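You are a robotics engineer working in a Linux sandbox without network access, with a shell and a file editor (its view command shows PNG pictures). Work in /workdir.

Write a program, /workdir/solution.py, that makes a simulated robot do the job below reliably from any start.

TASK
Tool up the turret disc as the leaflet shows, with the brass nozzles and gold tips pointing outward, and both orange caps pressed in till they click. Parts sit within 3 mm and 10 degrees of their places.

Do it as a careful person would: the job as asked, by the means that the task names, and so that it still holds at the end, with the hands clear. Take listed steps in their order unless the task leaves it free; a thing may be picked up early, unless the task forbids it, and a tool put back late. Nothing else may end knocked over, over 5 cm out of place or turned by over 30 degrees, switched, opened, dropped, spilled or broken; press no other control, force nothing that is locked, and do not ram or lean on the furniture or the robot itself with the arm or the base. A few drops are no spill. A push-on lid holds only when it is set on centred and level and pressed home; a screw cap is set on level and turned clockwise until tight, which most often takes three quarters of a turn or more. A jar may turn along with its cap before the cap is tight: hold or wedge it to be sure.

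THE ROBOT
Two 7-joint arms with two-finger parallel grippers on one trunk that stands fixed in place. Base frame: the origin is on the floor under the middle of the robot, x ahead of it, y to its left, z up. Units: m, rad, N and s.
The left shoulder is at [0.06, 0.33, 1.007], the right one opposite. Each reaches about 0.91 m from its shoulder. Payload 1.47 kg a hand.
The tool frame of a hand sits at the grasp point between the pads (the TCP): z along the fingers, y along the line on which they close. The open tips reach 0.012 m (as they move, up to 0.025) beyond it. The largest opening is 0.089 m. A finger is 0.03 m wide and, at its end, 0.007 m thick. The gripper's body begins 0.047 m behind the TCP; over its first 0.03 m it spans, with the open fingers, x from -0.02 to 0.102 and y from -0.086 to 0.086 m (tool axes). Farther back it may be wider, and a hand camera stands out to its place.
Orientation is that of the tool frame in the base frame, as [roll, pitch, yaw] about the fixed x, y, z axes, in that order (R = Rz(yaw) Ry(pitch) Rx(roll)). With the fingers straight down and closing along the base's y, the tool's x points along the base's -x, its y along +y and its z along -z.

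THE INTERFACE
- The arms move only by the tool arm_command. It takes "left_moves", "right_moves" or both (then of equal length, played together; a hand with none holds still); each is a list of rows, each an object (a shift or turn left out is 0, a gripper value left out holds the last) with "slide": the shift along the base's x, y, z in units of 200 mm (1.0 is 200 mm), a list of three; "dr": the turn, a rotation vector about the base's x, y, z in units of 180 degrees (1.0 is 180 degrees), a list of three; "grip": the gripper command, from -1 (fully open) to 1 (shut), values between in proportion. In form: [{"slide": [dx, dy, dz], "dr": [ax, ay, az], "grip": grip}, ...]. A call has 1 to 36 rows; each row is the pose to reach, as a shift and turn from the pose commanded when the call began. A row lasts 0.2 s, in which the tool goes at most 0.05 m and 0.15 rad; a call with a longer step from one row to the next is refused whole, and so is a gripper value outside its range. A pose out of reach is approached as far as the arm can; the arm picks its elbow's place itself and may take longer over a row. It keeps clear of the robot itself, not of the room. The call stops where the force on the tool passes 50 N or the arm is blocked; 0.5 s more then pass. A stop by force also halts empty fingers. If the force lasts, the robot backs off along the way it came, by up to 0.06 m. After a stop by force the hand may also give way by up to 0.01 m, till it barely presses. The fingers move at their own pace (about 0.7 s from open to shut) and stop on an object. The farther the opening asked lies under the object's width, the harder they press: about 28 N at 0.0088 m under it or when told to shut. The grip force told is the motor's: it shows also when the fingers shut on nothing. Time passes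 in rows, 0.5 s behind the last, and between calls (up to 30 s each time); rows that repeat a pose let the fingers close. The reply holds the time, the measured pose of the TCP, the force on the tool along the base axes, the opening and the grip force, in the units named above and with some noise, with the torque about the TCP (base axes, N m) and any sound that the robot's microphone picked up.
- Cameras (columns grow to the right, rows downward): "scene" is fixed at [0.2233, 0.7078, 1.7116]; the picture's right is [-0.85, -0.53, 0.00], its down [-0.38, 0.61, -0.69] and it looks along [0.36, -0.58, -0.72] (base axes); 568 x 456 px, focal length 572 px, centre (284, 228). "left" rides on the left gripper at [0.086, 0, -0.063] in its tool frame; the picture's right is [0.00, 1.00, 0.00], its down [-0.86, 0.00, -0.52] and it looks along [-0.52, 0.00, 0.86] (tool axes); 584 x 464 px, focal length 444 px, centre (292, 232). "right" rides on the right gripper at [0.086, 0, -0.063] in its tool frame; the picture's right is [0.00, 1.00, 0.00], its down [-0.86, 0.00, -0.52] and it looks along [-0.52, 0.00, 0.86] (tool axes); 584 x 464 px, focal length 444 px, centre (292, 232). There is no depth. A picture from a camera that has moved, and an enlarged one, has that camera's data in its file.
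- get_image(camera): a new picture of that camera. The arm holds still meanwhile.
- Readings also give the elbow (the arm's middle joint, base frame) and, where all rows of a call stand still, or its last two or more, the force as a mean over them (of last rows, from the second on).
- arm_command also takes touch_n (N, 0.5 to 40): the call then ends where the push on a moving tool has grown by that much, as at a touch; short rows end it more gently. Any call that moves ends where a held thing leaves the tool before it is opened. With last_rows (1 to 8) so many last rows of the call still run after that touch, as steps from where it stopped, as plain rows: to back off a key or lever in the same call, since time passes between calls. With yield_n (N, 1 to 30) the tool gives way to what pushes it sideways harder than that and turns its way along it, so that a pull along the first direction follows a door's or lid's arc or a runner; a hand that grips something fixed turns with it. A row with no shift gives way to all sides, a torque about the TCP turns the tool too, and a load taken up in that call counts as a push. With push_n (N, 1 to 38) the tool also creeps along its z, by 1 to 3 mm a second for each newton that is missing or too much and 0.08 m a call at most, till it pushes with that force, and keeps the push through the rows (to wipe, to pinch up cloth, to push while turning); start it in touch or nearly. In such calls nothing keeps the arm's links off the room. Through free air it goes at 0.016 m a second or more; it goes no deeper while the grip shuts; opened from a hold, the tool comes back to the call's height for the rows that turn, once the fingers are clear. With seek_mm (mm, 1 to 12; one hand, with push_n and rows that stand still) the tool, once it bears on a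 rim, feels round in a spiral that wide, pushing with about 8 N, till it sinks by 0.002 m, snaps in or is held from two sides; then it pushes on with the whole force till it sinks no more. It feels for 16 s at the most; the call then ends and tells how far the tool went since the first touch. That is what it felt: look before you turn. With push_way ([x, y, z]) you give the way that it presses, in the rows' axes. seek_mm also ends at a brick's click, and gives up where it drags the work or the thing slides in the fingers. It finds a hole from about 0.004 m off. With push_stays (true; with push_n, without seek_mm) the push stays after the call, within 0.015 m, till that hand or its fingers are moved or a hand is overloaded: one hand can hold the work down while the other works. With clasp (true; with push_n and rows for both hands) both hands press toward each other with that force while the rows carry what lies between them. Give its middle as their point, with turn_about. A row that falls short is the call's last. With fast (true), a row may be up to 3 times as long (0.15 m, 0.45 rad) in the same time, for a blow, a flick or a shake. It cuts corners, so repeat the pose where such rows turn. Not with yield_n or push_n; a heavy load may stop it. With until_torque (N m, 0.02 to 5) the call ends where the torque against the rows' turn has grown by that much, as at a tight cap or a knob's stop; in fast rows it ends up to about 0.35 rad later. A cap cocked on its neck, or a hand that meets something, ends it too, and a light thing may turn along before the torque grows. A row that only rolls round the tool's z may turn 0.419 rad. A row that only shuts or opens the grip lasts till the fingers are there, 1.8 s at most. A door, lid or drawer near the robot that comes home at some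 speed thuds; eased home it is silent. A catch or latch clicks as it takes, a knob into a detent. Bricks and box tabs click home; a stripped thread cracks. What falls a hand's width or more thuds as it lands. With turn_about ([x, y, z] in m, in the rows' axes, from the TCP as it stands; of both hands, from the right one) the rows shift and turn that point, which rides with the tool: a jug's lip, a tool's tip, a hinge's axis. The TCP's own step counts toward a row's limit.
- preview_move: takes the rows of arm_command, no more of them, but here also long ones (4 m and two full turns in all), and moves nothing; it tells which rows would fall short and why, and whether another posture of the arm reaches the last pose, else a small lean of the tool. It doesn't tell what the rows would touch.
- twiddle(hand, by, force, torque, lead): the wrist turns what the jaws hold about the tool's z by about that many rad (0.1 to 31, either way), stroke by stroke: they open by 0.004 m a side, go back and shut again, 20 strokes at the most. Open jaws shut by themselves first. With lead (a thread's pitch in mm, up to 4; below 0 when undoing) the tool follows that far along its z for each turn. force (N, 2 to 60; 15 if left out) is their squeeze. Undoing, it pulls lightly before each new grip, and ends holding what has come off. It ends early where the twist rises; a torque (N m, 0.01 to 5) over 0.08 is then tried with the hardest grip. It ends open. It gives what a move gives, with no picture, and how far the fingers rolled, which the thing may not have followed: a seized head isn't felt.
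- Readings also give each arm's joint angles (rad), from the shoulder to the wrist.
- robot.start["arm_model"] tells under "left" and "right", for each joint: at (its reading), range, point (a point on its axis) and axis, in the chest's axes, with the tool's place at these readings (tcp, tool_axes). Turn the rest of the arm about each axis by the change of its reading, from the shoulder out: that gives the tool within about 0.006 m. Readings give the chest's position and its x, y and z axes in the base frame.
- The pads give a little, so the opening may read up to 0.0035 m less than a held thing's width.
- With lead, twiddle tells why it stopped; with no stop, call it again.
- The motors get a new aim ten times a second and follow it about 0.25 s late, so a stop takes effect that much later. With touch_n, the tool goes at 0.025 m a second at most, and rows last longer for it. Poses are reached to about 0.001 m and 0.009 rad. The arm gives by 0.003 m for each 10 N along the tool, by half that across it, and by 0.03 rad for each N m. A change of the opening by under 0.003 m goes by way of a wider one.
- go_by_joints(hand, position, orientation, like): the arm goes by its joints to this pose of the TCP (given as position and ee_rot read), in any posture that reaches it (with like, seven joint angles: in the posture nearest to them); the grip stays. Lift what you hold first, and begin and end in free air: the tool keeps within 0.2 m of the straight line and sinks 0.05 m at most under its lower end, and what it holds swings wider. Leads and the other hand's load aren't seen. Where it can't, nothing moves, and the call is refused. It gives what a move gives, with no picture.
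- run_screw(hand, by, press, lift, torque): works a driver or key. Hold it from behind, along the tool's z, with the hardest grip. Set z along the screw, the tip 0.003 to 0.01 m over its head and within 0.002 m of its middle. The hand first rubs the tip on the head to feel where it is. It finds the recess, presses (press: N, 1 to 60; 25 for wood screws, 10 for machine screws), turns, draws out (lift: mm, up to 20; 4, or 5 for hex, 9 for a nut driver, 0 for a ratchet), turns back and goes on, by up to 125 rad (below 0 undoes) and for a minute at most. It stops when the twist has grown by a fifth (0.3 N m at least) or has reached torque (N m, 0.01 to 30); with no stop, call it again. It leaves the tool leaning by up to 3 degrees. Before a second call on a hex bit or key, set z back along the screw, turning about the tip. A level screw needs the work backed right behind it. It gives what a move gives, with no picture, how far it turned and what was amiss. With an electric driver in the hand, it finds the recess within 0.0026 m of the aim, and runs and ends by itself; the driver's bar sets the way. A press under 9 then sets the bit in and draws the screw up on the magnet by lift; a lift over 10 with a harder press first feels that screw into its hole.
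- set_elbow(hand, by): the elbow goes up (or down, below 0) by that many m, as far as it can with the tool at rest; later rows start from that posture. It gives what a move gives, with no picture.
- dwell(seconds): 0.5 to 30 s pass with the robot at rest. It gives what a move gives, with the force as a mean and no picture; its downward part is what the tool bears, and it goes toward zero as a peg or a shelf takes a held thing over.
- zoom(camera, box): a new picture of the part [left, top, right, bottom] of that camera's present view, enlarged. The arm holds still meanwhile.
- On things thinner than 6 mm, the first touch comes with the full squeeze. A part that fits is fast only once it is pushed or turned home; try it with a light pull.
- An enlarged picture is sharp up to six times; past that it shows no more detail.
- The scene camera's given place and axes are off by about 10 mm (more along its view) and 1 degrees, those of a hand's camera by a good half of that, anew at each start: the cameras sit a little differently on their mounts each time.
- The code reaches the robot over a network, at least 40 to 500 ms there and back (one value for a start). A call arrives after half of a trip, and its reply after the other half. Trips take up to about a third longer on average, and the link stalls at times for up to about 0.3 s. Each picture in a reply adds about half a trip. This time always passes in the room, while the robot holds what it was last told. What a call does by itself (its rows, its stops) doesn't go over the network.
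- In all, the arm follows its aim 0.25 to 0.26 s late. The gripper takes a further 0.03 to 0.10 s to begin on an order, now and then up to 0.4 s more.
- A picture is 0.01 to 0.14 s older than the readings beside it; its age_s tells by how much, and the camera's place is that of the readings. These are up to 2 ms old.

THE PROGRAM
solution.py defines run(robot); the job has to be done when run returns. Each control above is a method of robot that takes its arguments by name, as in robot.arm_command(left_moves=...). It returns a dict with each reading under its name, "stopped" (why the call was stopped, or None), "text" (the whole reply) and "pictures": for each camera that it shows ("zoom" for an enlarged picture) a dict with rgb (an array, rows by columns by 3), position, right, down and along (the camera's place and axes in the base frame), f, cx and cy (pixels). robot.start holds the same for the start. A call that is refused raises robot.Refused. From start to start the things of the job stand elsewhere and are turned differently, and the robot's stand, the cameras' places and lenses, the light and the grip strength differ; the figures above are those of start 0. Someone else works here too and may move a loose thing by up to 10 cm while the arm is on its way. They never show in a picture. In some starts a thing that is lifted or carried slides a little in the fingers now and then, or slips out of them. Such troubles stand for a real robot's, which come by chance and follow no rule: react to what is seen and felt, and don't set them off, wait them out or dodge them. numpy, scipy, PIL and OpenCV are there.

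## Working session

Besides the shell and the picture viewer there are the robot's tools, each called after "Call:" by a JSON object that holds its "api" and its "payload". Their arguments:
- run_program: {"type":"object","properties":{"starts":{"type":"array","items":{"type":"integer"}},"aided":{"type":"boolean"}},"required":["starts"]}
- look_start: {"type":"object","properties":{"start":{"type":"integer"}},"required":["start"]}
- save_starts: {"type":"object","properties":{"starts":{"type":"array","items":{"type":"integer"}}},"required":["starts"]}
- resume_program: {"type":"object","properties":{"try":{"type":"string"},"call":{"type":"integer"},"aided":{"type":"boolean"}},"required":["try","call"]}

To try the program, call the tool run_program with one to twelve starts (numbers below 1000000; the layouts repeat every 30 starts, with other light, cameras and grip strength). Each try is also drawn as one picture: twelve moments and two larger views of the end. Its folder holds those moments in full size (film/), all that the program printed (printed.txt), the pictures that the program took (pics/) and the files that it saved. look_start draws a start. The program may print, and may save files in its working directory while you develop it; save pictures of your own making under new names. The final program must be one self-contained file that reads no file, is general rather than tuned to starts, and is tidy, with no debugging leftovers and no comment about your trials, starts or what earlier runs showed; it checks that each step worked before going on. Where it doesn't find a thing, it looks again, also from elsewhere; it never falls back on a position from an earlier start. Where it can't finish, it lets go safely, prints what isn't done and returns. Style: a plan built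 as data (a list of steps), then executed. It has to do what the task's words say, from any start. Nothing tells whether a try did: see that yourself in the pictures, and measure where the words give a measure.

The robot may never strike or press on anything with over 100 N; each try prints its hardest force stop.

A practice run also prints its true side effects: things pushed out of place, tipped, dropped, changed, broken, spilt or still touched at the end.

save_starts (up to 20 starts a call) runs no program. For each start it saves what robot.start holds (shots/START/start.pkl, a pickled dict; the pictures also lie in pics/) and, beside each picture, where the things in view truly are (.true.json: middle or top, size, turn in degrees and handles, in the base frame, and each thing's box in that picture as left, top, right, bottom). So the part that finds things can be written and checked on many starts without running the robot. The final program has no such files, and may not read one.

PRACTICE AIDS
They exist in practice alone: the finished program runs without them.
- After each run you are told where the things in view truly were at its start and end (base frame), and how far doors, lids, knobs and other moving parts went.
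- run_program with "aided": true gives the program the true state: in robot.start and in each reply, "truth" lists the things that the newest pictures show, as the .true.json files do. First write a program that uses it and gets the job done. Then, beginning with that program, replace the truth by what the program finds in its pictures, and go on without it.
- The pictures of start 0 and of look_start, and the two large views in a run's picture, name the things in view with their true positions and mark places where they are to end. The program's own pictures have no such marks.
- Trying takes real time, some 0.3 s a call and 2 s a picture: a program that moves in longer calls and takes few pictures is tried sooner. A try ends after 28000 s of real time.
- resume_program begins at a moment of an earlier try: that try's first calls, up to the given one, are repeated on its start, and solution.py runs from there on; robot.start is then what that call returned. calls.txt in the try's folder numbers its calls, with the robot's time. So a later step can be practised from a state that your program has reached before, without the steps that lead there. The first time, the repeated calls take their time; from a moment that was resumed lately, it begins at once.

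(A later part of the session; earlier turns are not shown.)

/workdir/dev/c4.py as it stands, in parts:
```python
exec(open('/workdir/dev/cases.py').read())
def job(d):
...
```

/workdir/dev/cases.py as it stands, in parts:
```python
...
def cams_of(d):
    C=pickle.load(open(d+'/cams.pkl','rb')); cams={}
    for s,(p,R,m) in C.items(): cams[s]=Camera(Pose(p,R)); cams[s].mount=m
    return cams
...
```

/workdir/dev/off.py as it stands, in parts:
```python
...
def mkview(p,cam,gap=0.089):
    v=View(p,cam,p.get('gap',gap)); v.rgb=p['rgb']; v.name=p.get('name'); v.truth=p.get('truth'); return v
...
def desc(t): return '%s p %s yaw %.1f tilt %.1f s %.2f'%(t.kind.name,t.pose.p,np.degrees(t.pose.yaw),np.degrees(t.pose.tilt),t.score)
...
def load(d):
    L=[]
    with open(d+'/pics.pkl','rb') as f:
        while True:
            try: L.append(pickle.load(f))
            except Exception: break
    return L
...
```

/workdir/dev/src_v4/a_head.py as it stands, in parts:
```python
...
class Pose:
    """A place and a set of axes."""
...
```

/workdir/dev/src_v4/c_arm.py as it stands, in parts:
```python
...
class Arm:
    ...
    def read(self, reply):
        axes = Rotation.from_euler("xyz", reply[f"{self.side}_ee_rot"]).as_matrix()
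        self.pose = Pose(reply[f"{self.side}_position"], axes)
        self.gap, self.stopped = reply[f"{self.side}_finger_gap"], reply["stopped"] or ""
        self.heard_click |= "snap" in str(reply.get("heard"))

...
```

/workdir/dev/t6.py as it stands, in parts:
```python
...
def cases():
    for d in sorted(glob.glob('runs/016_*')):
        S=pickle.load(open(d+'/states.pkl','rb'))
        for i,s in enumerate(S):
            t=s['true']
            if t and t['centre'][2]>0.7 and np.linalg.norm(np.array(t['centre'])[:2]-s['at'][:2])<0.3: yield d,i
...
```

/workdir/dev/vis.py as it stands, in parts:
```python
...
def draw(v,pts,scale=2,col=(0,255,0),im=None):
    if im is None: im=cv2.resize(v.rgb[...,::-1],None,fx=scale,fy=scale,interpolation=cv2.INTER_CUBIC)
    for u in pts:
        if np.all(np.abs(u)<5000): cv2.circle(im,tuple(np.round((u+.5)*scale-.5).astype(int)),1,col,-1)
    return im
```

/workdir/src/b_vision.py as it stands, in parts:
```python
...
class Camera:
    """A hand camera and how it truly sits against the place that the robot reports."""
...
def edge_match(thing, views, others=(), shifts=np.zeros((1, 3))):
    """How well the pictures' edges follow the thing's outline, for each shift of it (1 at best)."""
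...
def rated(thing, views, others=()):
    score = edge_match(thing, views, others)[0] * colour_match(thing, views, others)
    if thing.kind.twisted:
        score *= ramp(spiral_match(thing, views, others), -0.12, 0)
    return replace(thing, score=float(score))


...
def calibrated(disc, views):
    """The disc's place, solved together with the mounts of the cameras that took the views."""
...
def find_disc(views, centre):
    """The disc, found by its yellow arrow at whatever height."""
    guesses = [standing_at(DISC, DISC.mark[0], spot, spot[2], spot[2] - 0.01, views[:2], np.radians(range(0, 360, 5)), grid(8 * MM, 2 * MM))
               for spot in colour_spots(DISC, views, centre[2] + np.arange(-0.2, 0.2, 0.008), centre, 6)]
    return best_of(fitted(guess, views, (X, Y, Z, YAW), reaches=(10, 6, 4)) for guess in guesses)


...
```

Call:
{"api": "run_program", "payload": {"starts": [42,43,44,45,46,47,48,49,60,61,62,63], "aided": true}}

```text
start 42: the program ran to its end; ended at 928 s after 330 calls; force stops 0; side effects: none; picture: runs/026_start42/film.png
truly, at the start (base frame, m): round holder middle [0.598, 0.4, 0.781], turned 180.0 degrees; square holder middle [0.598, 0.318, 0.781], turned -90.0 degrees; round holder middle [0.598, 0.24, 0.781], turned 90.0 degrees; square holder middle [0.681, 0.4, 0.781], turned 180.0 degrees; round holder middle [0.683, 0.32, 0.781], turned 0.0 degrees; square holder middle [0.681, 0.24, 0.781], turned 180.0 degrees; spot drill middle [0.755, -0.245, 0.785], turned -90.0 degrees; twist drill middle [0.755, -0.32, 0.8], turned -90.0 degrees; reamer middle [0.755, -0.395, 0.793], turned -90.0 degrees; roughing tool middle [0.663, -0.395, 0.79], turned 180.0 degrees; finishing tool middle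 [0.663, -0.245, 0.79], turned 180.0 degrees; chamfering tool middle [0.663, -0.32, 0.79], turned 180.0 degrees; blanking cap middle [0.8, 0.355, 0.762], turned 180.0 degrees; blanking cap middle [0.8, 0.285, 0.762], turned 180.0 degrees; turret leaflet middle [0.996, 0.193, 0.873], turned -89.0 degrees
truly, at the end (base frame, m): round holder middle [0.57, -0.001, 0.797], turned 180.0 degrees; square holder middle [0.752, 0.0, 0.797], turned 0.0 degrees; round holder middle [0.724, 0.063, 0.797], turned 46.0 degrees; round holder middle [0.723, -0.064, 0.797], turned -44.0 degrees; square holder middle [0.595, -0.065, 0.797], turned -133.0 degrees; twist drill middle [0.724, 0.064, 0.856], turned -55.0 degrees; roughing tool middle [0.592, 0.068, 0.846], turned 138.0 degrees; finishing tool middle [0.757, 0.0, 0.846], turned 1.0 degrees; blanking cap middle [0.66, 0.09, 0.798], turned 131.0 degrees; blanking cap middle [0.66, -0.09, 0.798], turned 146.0 degrees
cap at station 7: it did not go in
The disc is tooled up.

start 43: the program ran to its end; ended at 1235 s after 425 calls; force stops 0; side effects: none; picture: runs/026_start43/film.png
truly, at the start (base frame, m): round holder middle [0.598, 0.4, 0.781], turned 180.0 degrees; square holder middle [0.598, 0.318, 0.781], turned -90.0 degrees; round holder middle [0.598, 0.24, 0.781], turned 90.0 degrees; square holder middle [0.681, 0.4, 0.781], turned 180.0 degrees; round holder middle [0.683, 0.32, 0.781], turned 0.0 degrees; square holder middle [0.681, 0.24, 0.781], turned 180.0 degrees; red sleeve middle [0.585, -0.32, 0.768], turned -90.0 degrees; spot drill middle [0.755, -0.245, 0.785], turned -90.0 degrees; yellow sleeve middle [0.585, -0.395, 0.768], turned -90.0 degrees; twist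 drill middle [0.755, -0.32, 0.8], turned -90.0 degrees; green sleeve middle [0.585, -0.245, 0.768], turned -90.0 degrees; reamer middle [0.755, -0.395, 0.793], turned -90.0 degrees; roughing tool middle [0.663, -0.395, 0.79], turned 180.0 degrees; finishing tool middle [0.663, -0.245, 0.79], turned 180.0 degrees; chamfering tool middle [0.663, -0.32, 0.79], turned 180.0 degrees; blanking cap middle [0.801, 0.354, 0.762], turned 175.0 degrees
truly, at the end (base frame, m): round holder middle [0.57, 0.0, 0.797], turned -180.0 degrees; square holder middle [0.752, 0.0, 0.797], turned 0.0 degrees; round holder middle [0.724, 0.064, 0.797], turned 47.0 degrees; square holder middle [0.595, 0.065, 0.797], turned 137.0 degrees; round holder middle [0.724, -0.064, 0.797], turned -43.0 degrees; square holder middle [0.595, -0.065, 0.797], turned -135.0 degrees; red sleeve middle [0.571, 0.0, 0.826], turned -70.0 degrees; spot drill middle [0.571, 0.0, 0.841], turned -60.0 degrees; yellow sleeve middle [0.724, 0.064, 0.826], turned -4.0 degrees; twist drill middle [0.724, 0.064, 0.856], turned -55.0 degrees; green sleeve middle [0.724, -0.064, 0.826], turned -114.0 degrees; reamer middle [0.724, -0.064, 0.849], turned -54.0 degrees; roughing tool middle [0.592, 0.068, 0.846], turned 137.0 degrees; finishing tool middle [0.756, 0.0, 0.846], turned 0.0 degrees; chamfering tool middle [0.592, -0.068, 0.846], turned -135.0 degrees; blanking cap middle [0.66, -0.09, 0.798], turned 115.0 degrees
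yellow sleeve at station 4: the right arm did not get there (stopped in row 8 (right hand): the held thing left the tool; the commanded pose is now the measured one)
yellow sleeve at station 4: the fingers did not close on it
The disc is tooled up.

start 44: the program ran to its end; ended at 731 s after 301 calls; force stops 0; side effects: none; picture: runs/026_start44/film.png
truly, at the start (base frame, m): round holder middle [0.598, 0.4, 0.781], turned 180.0 degrees; square holder middle [0.598, 0.318, 0.781], turned -90.0 degrees; round holder middle [0.598, 0.24, 0.781], turned 90.0 degrees; square holder middle [0.681, 0.4, 0.781], turned 180.0 degrees; round holder middle [0.683, 0.32, 0.781], turned 0.0 degrees; square holder middle [0.681, 0.24, 0.781], turned 180.0 degrees; red sleeve middle [0.585, -0.32, 0.768], turned -90.0 degrees; spot drill middle [0.755, -0.245, 0.785], turned -90.0 degrees; yellow sleeve middle [0.585, -0.395, 0.768], turned -90.0 degrees; twist drill middle [0.755, -0.32, 0.8], turned -90.0 degrees; green sleeve middle [0.585, -0.245, 0.768], turned -90.0 degrees; reamer middle [0.755, -0.395, 0.793], turned -90.0 degrees; roughing tool middle [0.663, -0.395, 0.79], turned 180.0 degrees; finishing tool middle [0.663, -0.245, 0.79], turned 180.0 degrees; chamfering tool middle [0.663, -0.32, 0.79], turned 180.0 degrees; blanking cap middle [0.8, 0.355, 0.762], turned 180.0 degrees
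truly, at the end (base frame, m): round holder middle [0.57, 0.0, 0.797], turned 180.0 degrees; square holder middle [0.752, 0.0, 0.797], turned 0.0 degrees; round holder middle [0.724, 0.063, 0.797], turned 45.0 degrees; square holder middle [0.595, 0.065, 0.797], turned 135.0 degrees; round holder middle [0.724, -0.064, 0.797], turned -45.0 degrees; square holder middle [0.595, -0.065, 0.797], turned -135.0 degrees; red sleeve middle [0.57, -0.001, 0.826], turned -71.0 degrees; spot drill middle [0.57, -0.001, 0.841], turned -50.0 degrees; yellow sleeve middle [0.724, 0.063, 0.826], turned -45.0 degrees; twist drill middle [0.724, 0.063, 0.856], turned -55.0 degrees; green sleeve middle [0.724, -0.064, 0.826], turned -114.0 degrees; reamer middle [0.724, -0.064, 0.849], turned -55.0 degrees; roughing tool middle [0.592, 0.069, 0.846], turned 135.0 degrees; finishing tool middle [0.756, 0.0, 0.846], turned 0.0 degrees; chamfering tool middle [0.592, -0.069, 0.846], turned -135.0 degrees; blanking cap middle [0.66, -0.09, 0.798], turned 150.0 degrees
The disc is tooled up.

start 45: the program ran to its end; ended at 726 s after 298 calls; force stops 0; side effects: none; picture: runs/026_start45/film.png
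truly, at the start (base frame, m): round holder middle [0.598, 0.4, 0.781], turned 180.0 degrees; square holder middle [0.598, 0.318, 0.781], turned -90.0 degrees; round holder middle [0.598, 0.24, 0.781], turned 90.0 degrees; square holder middle [0.681, 0.4, 0.781], turned 180.0 degrees; round holder middle [0.683, 0.32, 0.781], turned 0.0 degrees; square holder middle [0.681, 0.24, 0.781], turned 180.0 degrees; red sleeve middle [0.585, -0.32, 0.768], turned -90.0 degrees; spot drill middle [0.755, -0.245, 0.785], turned -90.0 degrees; yellow sleeve middle [0.585, -0.395, 0.768], turned -90.0 degrees; twist drill middle [0.755, -0.32, 0.8], turned -90.0 degrees; green sleeve middle [0.585, -0.245, 0.768], turned -90.0 degrees; reamer middle [0.755, -0.395, 0.793], turned -90.0 degrees; roughing tool middle [0.663, -0.395, 0.79], turned 180.0 degrees; finishing tool middle [0.663, -0.245, 0.79], turned 180.0 degrees; chamfering tool middle [0.663, -0.32, 0.79], turned 180.0 degrees; blanking cap middle [0.8, 0.355, 0.762], turned 180.0 degrees
truly, at the end (base frame, m): round holder middle [0.57, 0.0, 0.797], turned -180.0 degrees; square holder middle [0.752, 0.0, 0.797], turned 0.0 degrees; round holder middle [0.723, 0.064, 0.797], turned 45.0 degrees; square holder middle [0.595, 0.064, 0.797], turned 135.0 degrees; round holder middle [0.724, -0.064, 0.797], turned -46.0 degrees; square holder middle [0.595, -0.065, 0.797], turned -134.0 degrees; red sleeve middle [0.57, 0.0, 0.826], turned -69.0 degrees; spot drill middle [0.57, 0.0, 0.841], turned -50.0 degrees; yellow sleeve middle [0.723, 0.064, 0.826], turned -45.0 degrees; twist drill middle [0.723, 0.063, 0.856], turned -55.0 degrees; green sleeve middle [0.724, -0.064, 0.826], turned -115.0 degrees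; reamer middle [0.724, -0.064, 0.849], turned -54.0 degrees; roughing tool middle [0.591, 0.068, 0.846], turned 135.0 degrees; finishing tool middle [0.756, 0.0, 0.846], turned 0.0 degrees; chamfering tool middle [0.592, -0.068, 0.846], turned -135.0 degrees; blanking cap middle [0.66, 0.09, 0.798], turned 131.0 degrees
The disc is tooled up.

start 46: the program ran to its end; ended at 816 s after 304 calls; force stops 0; side effects: none; picture: runs/026_start46/film.png
truly, at the start (base frame, m): round holder middle [0.598, 0.4, 0.781], turned 180.0 degrees; square holder middle [0.598, 0.318, 0.781], turned -90.0 degrees; round holder middle [0.598, 0.24, 0.781], turned 90.0 degrees; square holder middle [0.681, 0.4, 0.781], turned 180.0 degrees; round holder middle [0.683, 0.32, 0.781], turned 0.0 degrees; square holder middle [0.681, 0.24, 0.781], turned 180.0 degrees; red sleeve middle [0.585, -0.32, 0.768], turned -90.0 degrees; spot drill middle [0.755, -0.245, 0.785], turned -90.0 degrees; twist drill middle [0.755, -0.32, 0.8], turned -90.0 degrees; green sleeve middle [0.585, -0.245, 0.768], turned -90.0 degrees; reamer middle [0.755, -0.395, 0.793], turned -90.0 degrees; roughing tool middle [0.663, -0.395, 0.79], turned 180.0 degrees; finishing tool middle [0.663, -0.245, 0.79], turned 180.0 degrees; chamfering tool middle [0.663, -0.32, 0.79], turned 180.0 degrees; blanking cap middle [0.8, 0.355, 0.762], turned 180.0 degrees; blanking cap middle [0.799, 0.285, 0.762], turned -177.0 degrees
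truly, at the end (base frame, m): round holder middle [0.57, 0.0, 0.797], turned 179.0 degrees; square holder middle [0.752, -0.001, 0.797], turned 0.0 degrees; round holder middle [0.724, 0.063, 0.797], turned 46.0 degrees; square holder middle [0.595, -0.065, 0.797], turned -136.0 degrees; round holder middle [0.723, -0.064, 0.797], turned -44.0 degrees; square holder middle [0.595, 0.065, 0.797], turned 136.0 degrees; red sleeve middle [0.569, 0.0, 0.826], turned -71.0 degrees; spot drill middle [0.569, 0.0, 0.841], turned -61.0 degrees; yellow sleeve middle [0.723, 0.063, 0.826], turned -45.0 degrees; twist drill middle [0.723, 0.063, 0.856], turned -56.0 degrees; green sleeve middle [0.724, -0.064, 0.826], turned -115.0 degrees; reamer middle [0.724, -0.064, 0.849], turned -55.0 degrees; roughing tool middle [0.592, 0.068, 0.846], turned 135.0 degrees; finishing tool middle [0.757, -0.001, 0.846], turned 1.0 degrees; chamfering tool middle [0.592, -0.068, 0.846], turned -135.0 degrees; blanking cap middle [0.66, -0.09, 0.798], turned 149.0 degrees
The disc is tooled up.

start 47: the program ran to its end; ended at 799 s after 304 calls; force stops 0; side effects: none; picture: runs/026_start47/film.png
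truly, at the start (base frame, m): round holder middle [0.598, 0.4, 0.781], turned 180.0 degrees; square holder middle [0.598, 0.318, 0.781], turned -90.0 degrees; round holder middle [0.598, 0.24, 0.781], turned 90.0 degrees; square holder middle [0.681, 0.4, 0.781], turned 180.0 degrees; round holder middle [0.683, 0.32, 0.781], turned 0.0 degrees; square holder middle [0.681, 0.24, 0.781], turned 180.0 degrees; red sleeve middle [0.585, -0.32, 0.768], turned -90.0 degrees; spot drill middle [0.755, -0.245, 0.785], turned -90.0 degrees; yellow sleeve middle [0.585, -0.395, 0.768], turned -90.0 degrees; twist drill middle [0.755, -0.32, 0.8], turned -90.0 degrees; green sleeve middle [0.585, -0.245, 0.768], turned -90.0 degrees; reamer middle [0.755, -0.395, 0.793], turned -90.0 degrees; roughing tool middle [0.663, -0.395, 0.79], turned 180.0 degrees; finishing tool middle [0.663, -0.245, 0.79], turned 180.0 degrees; chamfering tool middle [0.663, -0.32, 0.79], turned 180.0 degrees; blanking cap middle [0.8, 0.355, 0.762], turned 180.0 degrees
truly, at the end (base frame, m): round holder middle [0.57, 0.0, 0.797], turned 180.0 degrees; square holder middle [0.752, 0.0, 0.797], turned 0.0 degrees; round holder middle [0.724, 0.063, 0.797], turned 45.0 degrees; square holder middle [0.595, -0.065, 0.797], turned -135.0 degrees; round holder middle [0.723, -0.064, 0.797], turned -45.0 degrees; square holder middle [0.595, 0.065, 0.797], turned 135.0 degrees; red sleeve middle [0.571, 0.0, 0.826], turned -71.0 degrees; spot drill middle [0.571, 0.0, 0.841], turned -50.0 degrees; yellow sleeve middle [0.724, 0.063, 0.826], turned -46.0 degrees; twist drill middle [0.724, 0.063, 0.856], turned -55.0 degrees; green sleeve middle [0.724, -0.064, 0.826], turned -115.0 degrees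; reamer middle [0.724, -0.064, 0.849], turned -55.0 degrees; roughing tool middle [0.592, 0.068, 0.846], turned 135.0 degrees; finishing tool middle [0.757, 0.0, 0.846], turned 0.0 degrees; chamfering tool middle [0.592, -0.068, 0.846], turned -135.0 degrees; blanking cap middle [0.66, 0.09, 0.798], turned 130.0 degrees
The disc is tooled up.

start 48: the program ran to its end; ended at 777 s after 320 calls; force stops 0; side effects: none; picture: runs/026_start48/film.png
truly, at the start (base frame, m): round holder middle [0.598, 0.4, 0.781], turned 180.0 degrees; square holder middle [0.598, 0.318, 0.781], turned -90.0 degrees; round holder middle [0.598, 0.24, 0.781], turned 90.0 degrees; square holder middle [0.681, 0.4, 0.781], turned 180.0 degrees; round holder middle [0.683, 0.32, 0.781], turned 0.0 degrees; square holder middle [0.681, 0.24, 0.781], turned 180.0 degrees; red sleeve middle [0.585, -0.32, 0.768], turned -90.0 degrees; spot drill middle [0.755, -0.245, 0.785], turned -90.0 degrees; yellow sleeve middle [0.585, -0.395, 0.768], turned -90.0 degrees; twist drill middle [0.755, -0.32, 0.8], turned -90.0 degrees; green sleeve middle [0.585, -0.245, 0.768], turned -90.0 degrees; reamer middle [0.755, -0.395, 0.793], turned -90.0 degrees; roughing tool middle [0.663, -0.395, 0.79], turned 180.0 degrees; finishing tool middle [0.663, -0.245, 0.79], turned 180.0 degrees; chamfering tool middle [0.663, -0.32, 0.79], turned 180.0 degrees; blanking cap middle [0.8, 0.355, 0.762], turned 180.0 degrees
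truly, at the end (base frame, m): round holder middle [0.57, 0.0, 0.797], turned -180.0 degrees; square holder middle [0.752, 0.0, 0.797], turned 0.0 degrees; round holder middle [0.724, 0.064, 0.797], turned 45.0 degrees; square holder middle [0.595, 0.064, 0.797], turned 135.0 degrees; round holder middle [0.724, -0.064, 0.797], turned -48.0 degrees; square holder middle [0.595, -0.065, 0.797], turned -135.0 degrees; red sleeve middle [0.57, 0.0, 0.826], turned -70.0 degrees; spot drill middle [0.569, 0.001, 0.841], turned -60.0 degrees; yellow sleeve middle [0.724, 0.063, 0.826], turned -46.0 degrees; twist drill middle [0.724, 0.063, 0.856], turned -55.0 degrees; green sleeve middle [0.724, -0.064, 0.826], turned -114.0 degrees; reamer middle [0.724, -0.064, 0.849], turned -55.0 degrees; roughing tool middle [0.592, 0.068, 0.846], turned 135.0 degrees; finishing tool middle [0.757, 0.0, 0.846], turned 0.0 degrees; chamfering tool middle [0.592, -0.068, 0.846], turned -135.0 degrees; blanking cap middle [0.66, -0.09, 0.798], turned 120.0 degrees
yellow sleeve at station 4: the right arm did not get there (stopped in row 1 (right hand): the held thing left the tool; the commanded pose is now the measured one)
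The disc is tooled up.

start 49: the program ran to its end; ended at 734 s after 301 calls; force stops 0; side effects: none; picture: runs/026_start49/film.png
truly, at the start (base frame, m): round holder middle [0.598, 0.4, 0.781], turned 180.0 degrees; square holder middle [0.598, 0.318, 0.781], turned -90.0 degrees; round holder middle [0.598, 0.24, 0.781], turned 90.0 degrees; square holder middle [0.681, 0.4, 0.781], turned 180.0 degrees; round holder middle [0.683, 0.32, 0.781], turned 0.0 degrees; square holder middle [0.681, 0.24, 0.781], turned 180.0 degrees; red sleeve middle [0.585, -0.32, 0.768], turned -90.0 degrees; spot drill middle [0.755, -0.245, 0.785], turned -90.0 degrees; yellow sleeve middle [0.585, -0.395, 0.768], turned -90.0 degrees; twist drill middle [0.755, -0.32, 0.8], turned -90.0 degrees; green sleeve middle [0.585, -0.245, 0.768], turned -90.0 degrees; reamer middle [0.755, -0.395, 0.793], turned -90.0 degrees; roughing tool middle [0.663, -0.395, 0.79], turned 180.0 degrees; finishing tool middle [0.663, -0.245, 0.79], turned 180.0 degrees; chamfering tool middle [0.663, -0.32, 0.79], turned 180.0 degrees; blanking cap middle [0.8, 0.355, 0.762], turned 180.0 degrees
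truly, at the end (base frame, m): round holder middle [0.57, 0.0, 0.797], turned 179.0 degrees; square holder middle [0.752, 0.0, 0.797], turned 0.0 degrees; round holder middle [0.724, 0.063, 0.797], turned 45.0 degrees; square holder middle [0.595, 0.065, 0.797], turned 135.0 degrees; round holder middle [0.723, -0.064, 0.797], turned -47.0 degrees; square holder middle [0.595, -0.065, 0.797], turned -135.0 degrees; red sleeve middle [0.571, 0.0, 0.826], turned -70.0 degrees; spot drill middle [0.57, 0.0, 0.841], turned -60.0 degrees; yellow sleeve middle [0.724, 0.063, 0.826], turned -44.0 degrees; twist drill middle [0.724, 0.063, 0.856], turned -55.0 degrees; green sleeve middle [0.724, -0.064, 0.826], turned -115.0 degrees; reamer middle [0.723, -0.064, 0.849], turned -54.0 degrees; roughing tool middle [0.592, 0.068, 0.846], turned 135.0 degrees; finishing tool middle [0.757, 0.0, 0.846], turned 0.0 degrees; chamfering tool middle [0.592, -0.069, 0.846], turned -135.0 degrees; blanking cap middle [0.66, 0.09, 0.798], turned 130.0 degrees
The disc is tooled up.

start 60: the program ran to its end; ended at 1149 s after 411 calls; force stops 0; side effects: none; picture: runs/026_start60/film.png
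truly, at the start (base frame, m): round holder middle [0.598, 0.4, 0.781], turned 180.0 degrees; square holder middle [0.598, 0.318, 0.781], turned -90.0 degrees; round holder middle [0.598, 0.24, 0.781], turned 90.0 degrees; square holder middle [0.681, 0.4, 0.781], turned 180.0 degrees; round holder middle [0.683, 0.32, 0.781], turned 0.0 degrees; square holder middle [0.681, 0.24, 0.781], turned 180.0 degrees; red sleeve middle [0.585, -0.32, 0.768], turned -90.0 degrees; spot drill middle [0.755, -0.245, 0.785], turned -90.0 degrees; yellow sleeve middle [0.585, -0.395, 0.768], turned -90.0 degrees; twist drill middle [0.755, -0.32, 0.8], turned -90.0 degrees; green sleeve middle [0.585, -0.245, 0.768], turned -90.0 degrees; reamer middle [0.755, -0.395, 0.793], turned -90.0 degrees; roughing tool middle [0.663, -0.395, 0.79], turned 180.0 degrees; finishing tool middle [0.663, -0.245, 0.79], turned 180.0 degrees; chamfering tool middle [0.663, -0.32, 0.79], turned 180.0 degrees; blanking cap middle [0.8, 0.355, 0.762], turned 180.0 degrees
truly, at the end (base frame, m): round holder middle [0.57, 0.0, 0.797], turned 180.0 degrees; square holder middle [0.752, 0.0, 0.797], turned 0.0 degrees; round holder middle [0.724, 0.063, 0.797], turned 45.0 degrees; square holder middle [0.595, -0.065, 0.797], turned -136.0 degrees; round holder middle [0.724, -0.064, 0.797], turned -46.0 degrees; square holder middle [0.595, 0.065, 0.797], turned 135.0 degrees; red sleeve middle [0.569, 0.0, 0.826], turned -71.0 degrees; spot drill middle [0.569, 0.0, 0.841], turned -50.0 degrees; yellow sleeve middle [0.724, 0.063, 0.826], turned -91.0 degrees; twist drill middle [0.724, 0.063, 0.856], turned -56.0 degrees; green sleeve middle [0.724, -0.064, 0.826], turned -116.0 degrees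; reamer middle [0.724, -0.064, 0.849], turned -55.0 degrees; roughing tool middle [0.593, 0.068, 0.846], turned 135.0 degrees; finishing tool middle [0.757, -0.001, 0.846], turned 0.0 degrees; chamfering tool middle [0.592, -0.068, 0.846], turned -136.0 degrees; blanking cap middle [0.66, -0.09, 0.798], turned 154.0 degrees
square holder at station 2: the left arm did not get there (stopped in row 6 (left hand): the held thing left the tool; the commanded pose is now the measured one)
cap at station 7: the left arm did not get there (stopped in row 1 (left hand): the held thing left the tool; the commanded pose is now the measured one)
yellow sleeve at station 4: the right arm did not get there (stopped in row 22 (right hand): the held thing left the tool; the commanded pose is now the measured one)
The disc is tooled up.

start 61: the program ran to its end; ended at 733 s after 303 calls; force stops 0; side effects: none; picture: runs/026_start61/film.png
truly, at the start (base frame, m): square holder middle [0.598, 0.318, 0.781], turned -90.0 degrees; round holder middle [0.598, 0.24, 0.781], turned 90.0 degrees; square holder middle [0.681, 0.4, 0.781], turned 180.0 degrees; round holder middle [0.683, 0.32, 0.781], turned 0.0 degrees; square holder middle [0.681, 0.24, 0.781], turned 180.0 degrees; red sleeve middle [0.585, -0.32, 0.768], turned -90.0 degrees; spot drill middle [0.755, -0.245, 0.785], turned -90.0 degrees; yellow sleeve middle [0.585, -0.395, 0.768], turned -90.0 degrees; twist drill middle [0.755, -0.32, 0.8], turned -90.0 degrees; green sleeve middle [0.585, -0.245, 0.768], turned -90.0 degrees; reamer middle [0.755, -0.395, 0.793], turned -90.0 degrees; roughing tool middle [0.663, -0.395, 0.79], turned 180.0 degrees; finishing tool middle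 [0.663, -0.245, 0.79], turned 180.0 degrees; chamfering tool middle [0.663, -0.32, 0.79], turned 180.0 degrees; blanking cap middle [0.8, 0.355, 0.762], turned 180.0 degrees; blanking cap middle [0.8, 0.285, 0.762], turned 180.0 degrees
truly, at the end (base frame, m): round holder middle [0.57, 0.0, 0.797], turned -180.0 degrees; square holder middle [0.752, 0.0, 0.797], turned 0.0 degrees; round holder middle [0.724, 0.063, 0.797], turned 46.0 degrees; square holder middle [0.595, 0.065, 0.797], turned 135.0 degrees; round holder middle [0.724, -0.064, 0.797], turned -46.0 degrees; square holder middle [0.595, -0.065, 0.797], turned -135.0 degrees; red sleeve middle [0.569, 0.0, 0.826], turned -68.0 degrees; spot drill middle [0.569, 0.0, 0.841], turned -50.0 degrees; yellow sleeve middle [0.724, 0.063, 0.826], turned -46.0 degrees; twist drill middle [0.724, 0.063, 0.856], turned -56.0 degrees; green sleeve middle [0.724, -0.064, 0.826], turned -114.0 degrees; reamer middle [0.724, -0.064, 0.849], turned -55.0 degrees; roughing tool middle [0.592, 0.068, 0.846], turned 135.0 degrees; finishing tool middle [0.757, 0.0, 0.846], turned 0.0 degrees; chamfering tool middle [0.592, -0.068, 0.846], turned -135.0 degrees; blanking cap middle [0.66, -0.09, 0.798], turned 150.0 degrees
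The disc is tooled up.

start 62: the program ran to its end; ended at 739 s after 302 calls; force stops 0; side effects: none; picture: runs/026_start62/film.png
truly, at the start (base frame, m): round holder middle [0.598, 0.4, 0.781], turned 180.0 degrees; square holder middle [0.598, 0.318, 0.781], turned -90.0 degrees; round holder middle [0.598, 0.24, 0.781], turned 90.0 degrees; square holder middle [0.681, 0.4, 0.781], turned 180.0 degrees; round holder middle [0.683, 0.32, 0.781], turned 0.0 degrees; square holder middle [0.681, 0.24, 0.781], turned 180.0 degrees; red sleeve middle [0.585, -0.32, 0.768], turned -90.0 degrees; yellow sleeve middle [0.585, -0.395, 0.768], turned -90.0 degrees; twist drill middle [0.755, -0.32, 0.8], turned -90.0 degrees; reamer middle [0.755, -0.395, 0.793], turned -90.0 degrees; roughing tool middle [0.663, -0.395, 0.79], turned 180.0 degrees; chamfering tool middle [0.663, -0.32, 0.79], turned 180.0 degrees; blanking cap middle [0.8, 0.355, 0.762], turned 180.0 degrees; blanking cap middle [0.8, 0.285, 0.762], turned 180.0 degrees
truly, at the end (base frame, m): round holder middle [0.57, -0.001, 0.797], turned 180.0 degrees; square holder middle [0.752, -0.001, 0.797], turned 0.0 degrees; round holder middle [0.724, 0.063, 0.797], turned 45.0 degrees; round holder middle [0.723, -0.064, 0.797], turned -45.0 degrees; square holder middle [0.595, -0.065, 0.797], turned -135.0 degrees; red sleeve middle [0.57, -0.001, 0.826], turned -70.0 degrees; spot drill middle [0.57, -0.001, 0.841], turned -50.0 degrees; yellow sleeve middle [0.724, 0.063, 0.826], turned -44.0 degrees; twist drill middle [0.724, 0.063, 0.856], turned -55.0 degrees; green sleeve middle [0.723, -0.065, 0.826], turned -114.0 degrees; reamer middle [0.723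, -0.065, 0.849], turned -65.0 degrees; roughing tool middle [0.592, 0.068, 0.846], turned 135.0 degrees; finishing tool middle [0.756, -0.001, 0.846], turned 0.0 degrees; chamfering tool middle [0.592, -0.069, 0.846], turned -135.0 degrees; blanking cap middle [0.66, 0.09, 0.798], turned 130.0 degrees; blanking cap middle [0.66, -0.09, 0.798], turned 130.0 degrees
The disc is tooled up.

start 63: the program ran to its end; ended at 1014 s after 363 calls; force stops 0; side effects: none; picture: runs/026_start63/film.png
truly, at the start (base frame, m): round holder middle [0.598, 0.4, 0.781], turned 180.0 degrees; square holder middle [0.598, 0.318, 0.781], turned -90.0 degrees; round holder middle [0.598, 0.24, 0.781], turned 90.0 degrees; square holder middle [0.681, 0.4, 0.781], turned 180.0 degrees; round holder middle [0.683, 0.32, 0.781], turned 0.0 degrees; square holder middle [0.681, 0.24, 0.781], turned 180.0 degrees; red sleeve middle [0.585, -0.32, 0.768], turned -90.0 degrees; spot drill middle [0.755, -0.245, 0.785], turned -90.0 degrees; yellow sleeve middle [0.585, -0.395, 0.768], turned -90.0 degrees; twist drill middle [0.755, -0.32, 0.8], turned -90.0 degrees; green sleeve middle [0.585, -0.245, 0.768], turned -90.0 degrees; reamer middle [0.755, -0.395, 0.793], turned -90.0 degrees; roughing tool middle [0.663, -0.395, 0.79], turned 180.0 degrees; finishing tool middle [0.663, -0.245, 0.79], turned 180.0 degrees; chamfering tool middle [0.663, -0.32, 0.79], turned 180.0 degrees; blanking cap middle [0.8, 0.355, 0.762], turned 180.0 degrees
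truly, at the end (base frame, m): round holder middle [0.57, 0.0, 0.797], turned 180.0 degrees; square holder middle [0.752, 0.0, 0.797], turned 0.0 degrees; round holder middle [0.723, 0.064, 0.797], turned 44.0 degrees; square holder middle [0.595, 0.065, 0.797], turned 136.0 degrees; round holder middle [0.724, -0.064, 0.797], turned -44.0 degrees; square holder middle [0.595, -0.065, 0.797], turned -135.0 degrees; red sleeve middle [0.57, 0.0, 0.826], turned -69.0 degrees; spot drill middle [0.57, 0.0, 0.841], turned -70.0 degrees; yellow sleeve middle [0.723, 0.064, 0.826], turned -44.0 degrees; twist drill middle [0.723, 0.064, 0.856], turned -49.0 degrees; green sleeve middle [0.724, -0.064, 0.826], turned -115.0 degrees; reamer middle [0.724, -0.063, 0.849], turned -54.0 degrees; roughing tool middle [0.591, 0.068, 0.846], turned 136.0 degrees; finishing tool middle [0.756, 0.0, 0.846], turned 0.0 degrees; chamfering tool middle [0.592, -0.068, 0.846], turned -135.0 degrees; blanking cap middle [0.66, 0.09, 0.798], turned 131.0 degrees
finding the things: the cameras' pictures of the disc don't agree
finding the things: the cameras' pictures of the disc don't agree
The disc is tooled up.
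```

```bash
cd /workdir; for d in runs/026_start42 runs/025_start38; do grep -v "^loose\|^slab" $d/log.txt | awk '/errand ===== cap at station 7/{f=1} /errand ===== red/{f=0} f' | grep -v "pic " | sed 's/ q \[[^]]*\]//' | cut -c1-200 | awk 'NR>=8 && NR<=19 || /touch|push|down|seek/'; echo; done; grep -v "^loose\|^slab" runs/026_start44/log.txt | awk '/errand ===== cap at station 7/{f=1} /errand ===== red/{f=0} f' | grep -v "pic " | sed 's/ q \[[^]]*\]//' | cut -c1-200 | tail -8
```

```text
  #164 467.4 arm_co l n=8 {'touch_n': 8} p [0.7986, 0.286, 0.7941] F [0.8, 0.1, -1.1] gap 0.0435  
  #165 468.9 arm_co l n=2  p [0.7986, 0.2858, 0.7941] F [0.3, 0.1, 0.5] gap 0.0216  
  #166 470.4 arm_co l n=4  p [0.7971, 0.2852, 0.8139] F [-0.3, 0.2, 0.1] gap 0.0216  
  #167 476.1 arm_co l n=24  p [0.6598, -0.0888, 0.8699] F [-0.7, 0.7, 0.6] gap 0.0216  
  #168 477.2 arm_co l n=2  p [0.6602, -0.0881, 0.8645] F [0.1, -0.1, -0.4] gap 0.0216  
  #169 480.4 arm_co l n=11 {'touch_n': 8} p [0.6592, -0.0889, 0.8313] F [-1.4, 1.1, 1.4] gap 0.0216 stopped in row 11 (left hand): the force on the tool changed by as muc 
down [-0.9 -0.2  1.2]
  #170 482.5 arm_co l n=5 {'touch_n': 12} p [0.6593, -0.089, 0.8312] F [-1.8, 1.5, 1.1] gap 0.0216 stopped in row 5 (left hand): the force on the tool changed by as much 
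  #171 484.2 arm_co l n=5 {'touch_n': 12} p [0.6597, -0.0893, 0.831] F [-6.0, 3.2, 8.7] gap 0.0216  
EXC Retry it did not go in
  #172 486.9 dwell l n=0 {'seconds': 2} p [0.6597, -0.0893, 0.831] F [-6.2, 1.9, 9.6] gap 0.0216  
  #173 492.5 arm_co l n=24  p [0.6243, -0.0109, 1.0593] F [0.3, -0.3, -0.2] gap 0.0216  
  #174 494.1 arm_co l n=4  p [0.6193, -0.0008, 1.0592] F [-0.9, 0.4, -0.4] gap 0.0216  
  #186 535.4 arm_co l n=11 {'touch_n': 8} p [0.6592, -0.0892, 0.8313] F [-1.9, 1.2, 1.5] gap 0.0216 stopped in row 11 (left hand): the force on the tool changed by as muc 
down [-1.5  0.6  1. ]
  #187 537.5 arm_co l n=5 {'touch_n': 12} p [0.6589, -0.0895, 0.8304] F [-6.0, 1.8, 2.2] gap 0.0216 stopped in row 5 (left hand): the force on the tool changed by as much snap

  #156 430.4 arm_co l n=8 {'touch_n': 8} p [0.7981, 0.3533, 0.794] F [0.8, -0.2, 0.5] gap 0.0436  
  #157 431.9 arm_co l n=2  p [0.7978, 0.3533, 0.7938] F [0.4, 0.6, 0.2] gap 0.0218  
  #158 433.5 arm_co l n=4  p [0.7973, 0.3532, 0.8125] F [-0.2, 0.8, -0.1] gap 0.0218  
  #159 439.2 arm_co l n=24  p [0.658, -0.0902, 0.8977] F [0.5, 0.3, 0.3] gap 0.0218  
  #160 440.7 arm_co l n=4  p [0.6569, -0.0905, 0.8639] F [0.4, -0.6, -0.3] gap 0.0218  
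  #161 444.0 arm_co l n=11 {'touch_n': 8} p [0.6584, -0.0914, 0.8309] F [-1.0, 0.7, 1.3] gap 0.0218 stopped in row 11 (left hand): the force on the tool changed by as muc 
down [ 0.5 -1.   1.1]
  #162 446.0 arm_co l n=5 {'touch_n': 12} p [0.6582, -0.09, 0.8309] F [-1.3, 2.1, 1.3] gap 0.0218 stopped in row 5 (left hand): the force on the tool changed by as much 
  #163 447.7 arm_co l n=5 {'touch_n': 12} p [0.6586, -0.0904, 0.8303] F [-6.4, 4.7, 10.5] gap 0.0218  
EXC Retry it did not go in
  #164 450.4 dwell l n=0 {'seconds': 2} p [0.6587, -0.0905, 0.8303] F [-5.5, 4.9, 9.5] gap 0.0218  
  #165 456.0 arm_co l n=24  p [0.619, 0.0002, 1.0594] F [0.0, 0.6, -0.9] gap 0.0218  
  #166 456.9 arm_co l n=1  p [0.6194, 0.0004, 1.0595] F [1.1, 0.3, -1.2] gap 0.0218  
  #178 500.0 arm_co l n=11 {'touch_n': 8} p [0.6576, -0.089, 0.8309] F [-0.8, 0.7, 1.6] gap 0.0218 stopped in row 11 (left hand): the force on the tool changed by as muc 
down [ 1.7 -0.1  1.8]
  #179 501.7 arm_co l n=5 {'touch_n': 12} p [0.6573, -0.0894, 0.8304] F [-1.0, 2.2, 7.8] gap 0.0218  
  #180 503.7 arm_co l n=5 {'touch_n': 12} p [0.6573, -0.0887, 0.8296] F [2.7, -2.9, 0.3] gap 0.0218 stopped in row 5 (left hand): the force on the tool changed by as much snap

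  #157 400.8 arm_co l n=4  p [0.6567, -0.0901, 0.863] F [-0.3, 0.6, -0.3] gap 0.0220  
  #158 403.9 arm_co l n=11 {'touch_n': 8} p [0.6584, -0.0895, 0.8317] F [-1.3, 0.3, 2.0] gap 0.0220 stopped in row 11 (left hand): the force on the tool changed by as muc 
down [ 0.3 -0.1  1.1]
  #159 405.7 arm_co l n=5 {'touch_n': 12} p [0.6586, -0.0896, 0.8314] F [-3.8, 2.2, 9.1] gap 0.0220  
  #160 407.5 arm_co l n=5 {'touch_n': 12} p [0.6577, -0.0895, 0.8306] F [0.3, 0.6, 1.6] gap 0.0220 stopped in row 5 (left hand): the force on the tool changed by as much snap
  #161 408.6 arm_co l n=2  p [0.6577, -0.0894, 0.8302] F [0.3, 0.1, 0.7] gap 0.0343  
  #162 410.4 arm_co l n=6  p [0.6345, -0.08, 0.8965] F [0.7, 0.8, 0.2] gap 0.0343  
seated d [-0.1  0.1  0. ] rot [0. 0. 0.] s 0.89 TRUE [-0.1  0.1  0.2] 150.0 0 (-90 0)
```

```bash
cd /workdir; cat > dev/c5.py <<'EOF'
exec(open('/workdir/dev/cases.py').read())
d=sys.argv[1]; L=load(d); print([(i,p['side'][0]) for i,p in enumerate(L[:42])])
cams={s:Camera(Pose(p,R)) for s,(p,R,m) in pickle.load(open(d+'/cams.pkl','rb')).items()}
V=[mkview(p,cams[p['side']]) for p in L[:13]]
disc=find_disc(V[:3],np.array([0.64,0,0.757])); print(desc(disc))
for n in (8,13):
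    disc=calibrated(disc,V[3:n]); print(desc(disc),[round(rated(disc,[v]).score,2) for v in V[3:n]],[round(edge_match(disc,[v])[0],2) for v in V[3:n]],[c.mount for c in cams.values()])
ims=[cv2.resize(draw(v,[disc]),None,fx=0.33,fy=0.33,interpolation=cv2.INTER_AREA) for v in V[3:13]]
cv2.imwrite('/tmp/v.png',np.vstack([np.hstack(ims[i:i+3]) for i in (0,5)]))
print(cams_of(d)['left'].mount,cams_of(d)['right'].mount)
EOF
OMP_NUM_THREADS=1 python dev/c5.py runs/026_start63
```

```text
[(0, 'l'), (1, 'l'), (2, 'l'), (3, 'l'), (4, 'l'), (5, 'l'), (6, 'l'), (7, 'l'), (8, 'r'), (9, 'r'), (10, 'r'), (11, 'r'), (12, 'r'), (13, 'l'), (14, 'l'), (15, 'l'), (16, 'l'), (17, 'l'), (18, 'l'), (19, 'l'), (20, 'l'), (21, 'r'), (22, 'r'), (23, 'r'), (24, 'r'), (25, 'r'), (26, 'l'), (27, 'l'), (28, 'l'), (29, 'l'), (30, 'l'), (31, 'l'), (32, 'l'), (33, 'l'), (34, 'r'), (35, 'r'), (36, 'r'), (37, 'r'), (38, 'r'), (39, 'r'), (40, 'r'), (41, 'r')]
disc p [ 0.6576 -0.0029  0.7903] yaw 179.7 tilt 0.0 s 0.89
disc p [0.66   0.0008 0.7954] yaw -179.5 tilt 0.0 s 0.86 [0.88, 0.89, 0.81, 0.84, 0.9] [np.float64(0.88), np.float64(0.89), np.float64(0.81), np.float64(0.84), np.float64(0.9)] [array([-0.0014, -0.001 , -0.005 , -0.002 , -0.0065, -0.0128]), array([0., 0., 0., 0., 0., 0.])]
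disc p [0.66   0.0008 0.7954] yaw -179.5 tilt 0.0 s 0.47 [0.88, 0.89, 0.81, 0.84, 0.9, 0.09, 0.05, 0.11, 0.07, 0.05] [np.float64(0.88), np.float64(0.89), np.float64(0.81), np.float64(0.84), np.float64(0.9), np.float64(0.09), np.float64(0.05), np.float64(0.11), np.float64(0.07), np.float64(0.05)] [array([-0.0014, -0.0011, -0.005 , -0.0021, -0.0064, -0.0136]), array([0., 0., 0., 0., 0., 0.])]
[-0.0008 -0.0013 -0.0059 -0.0027 -0.0083 -0.0112] [-0.0014  0.0018 -0.0244  0.0033 -0.0096 -0.001 ]
```

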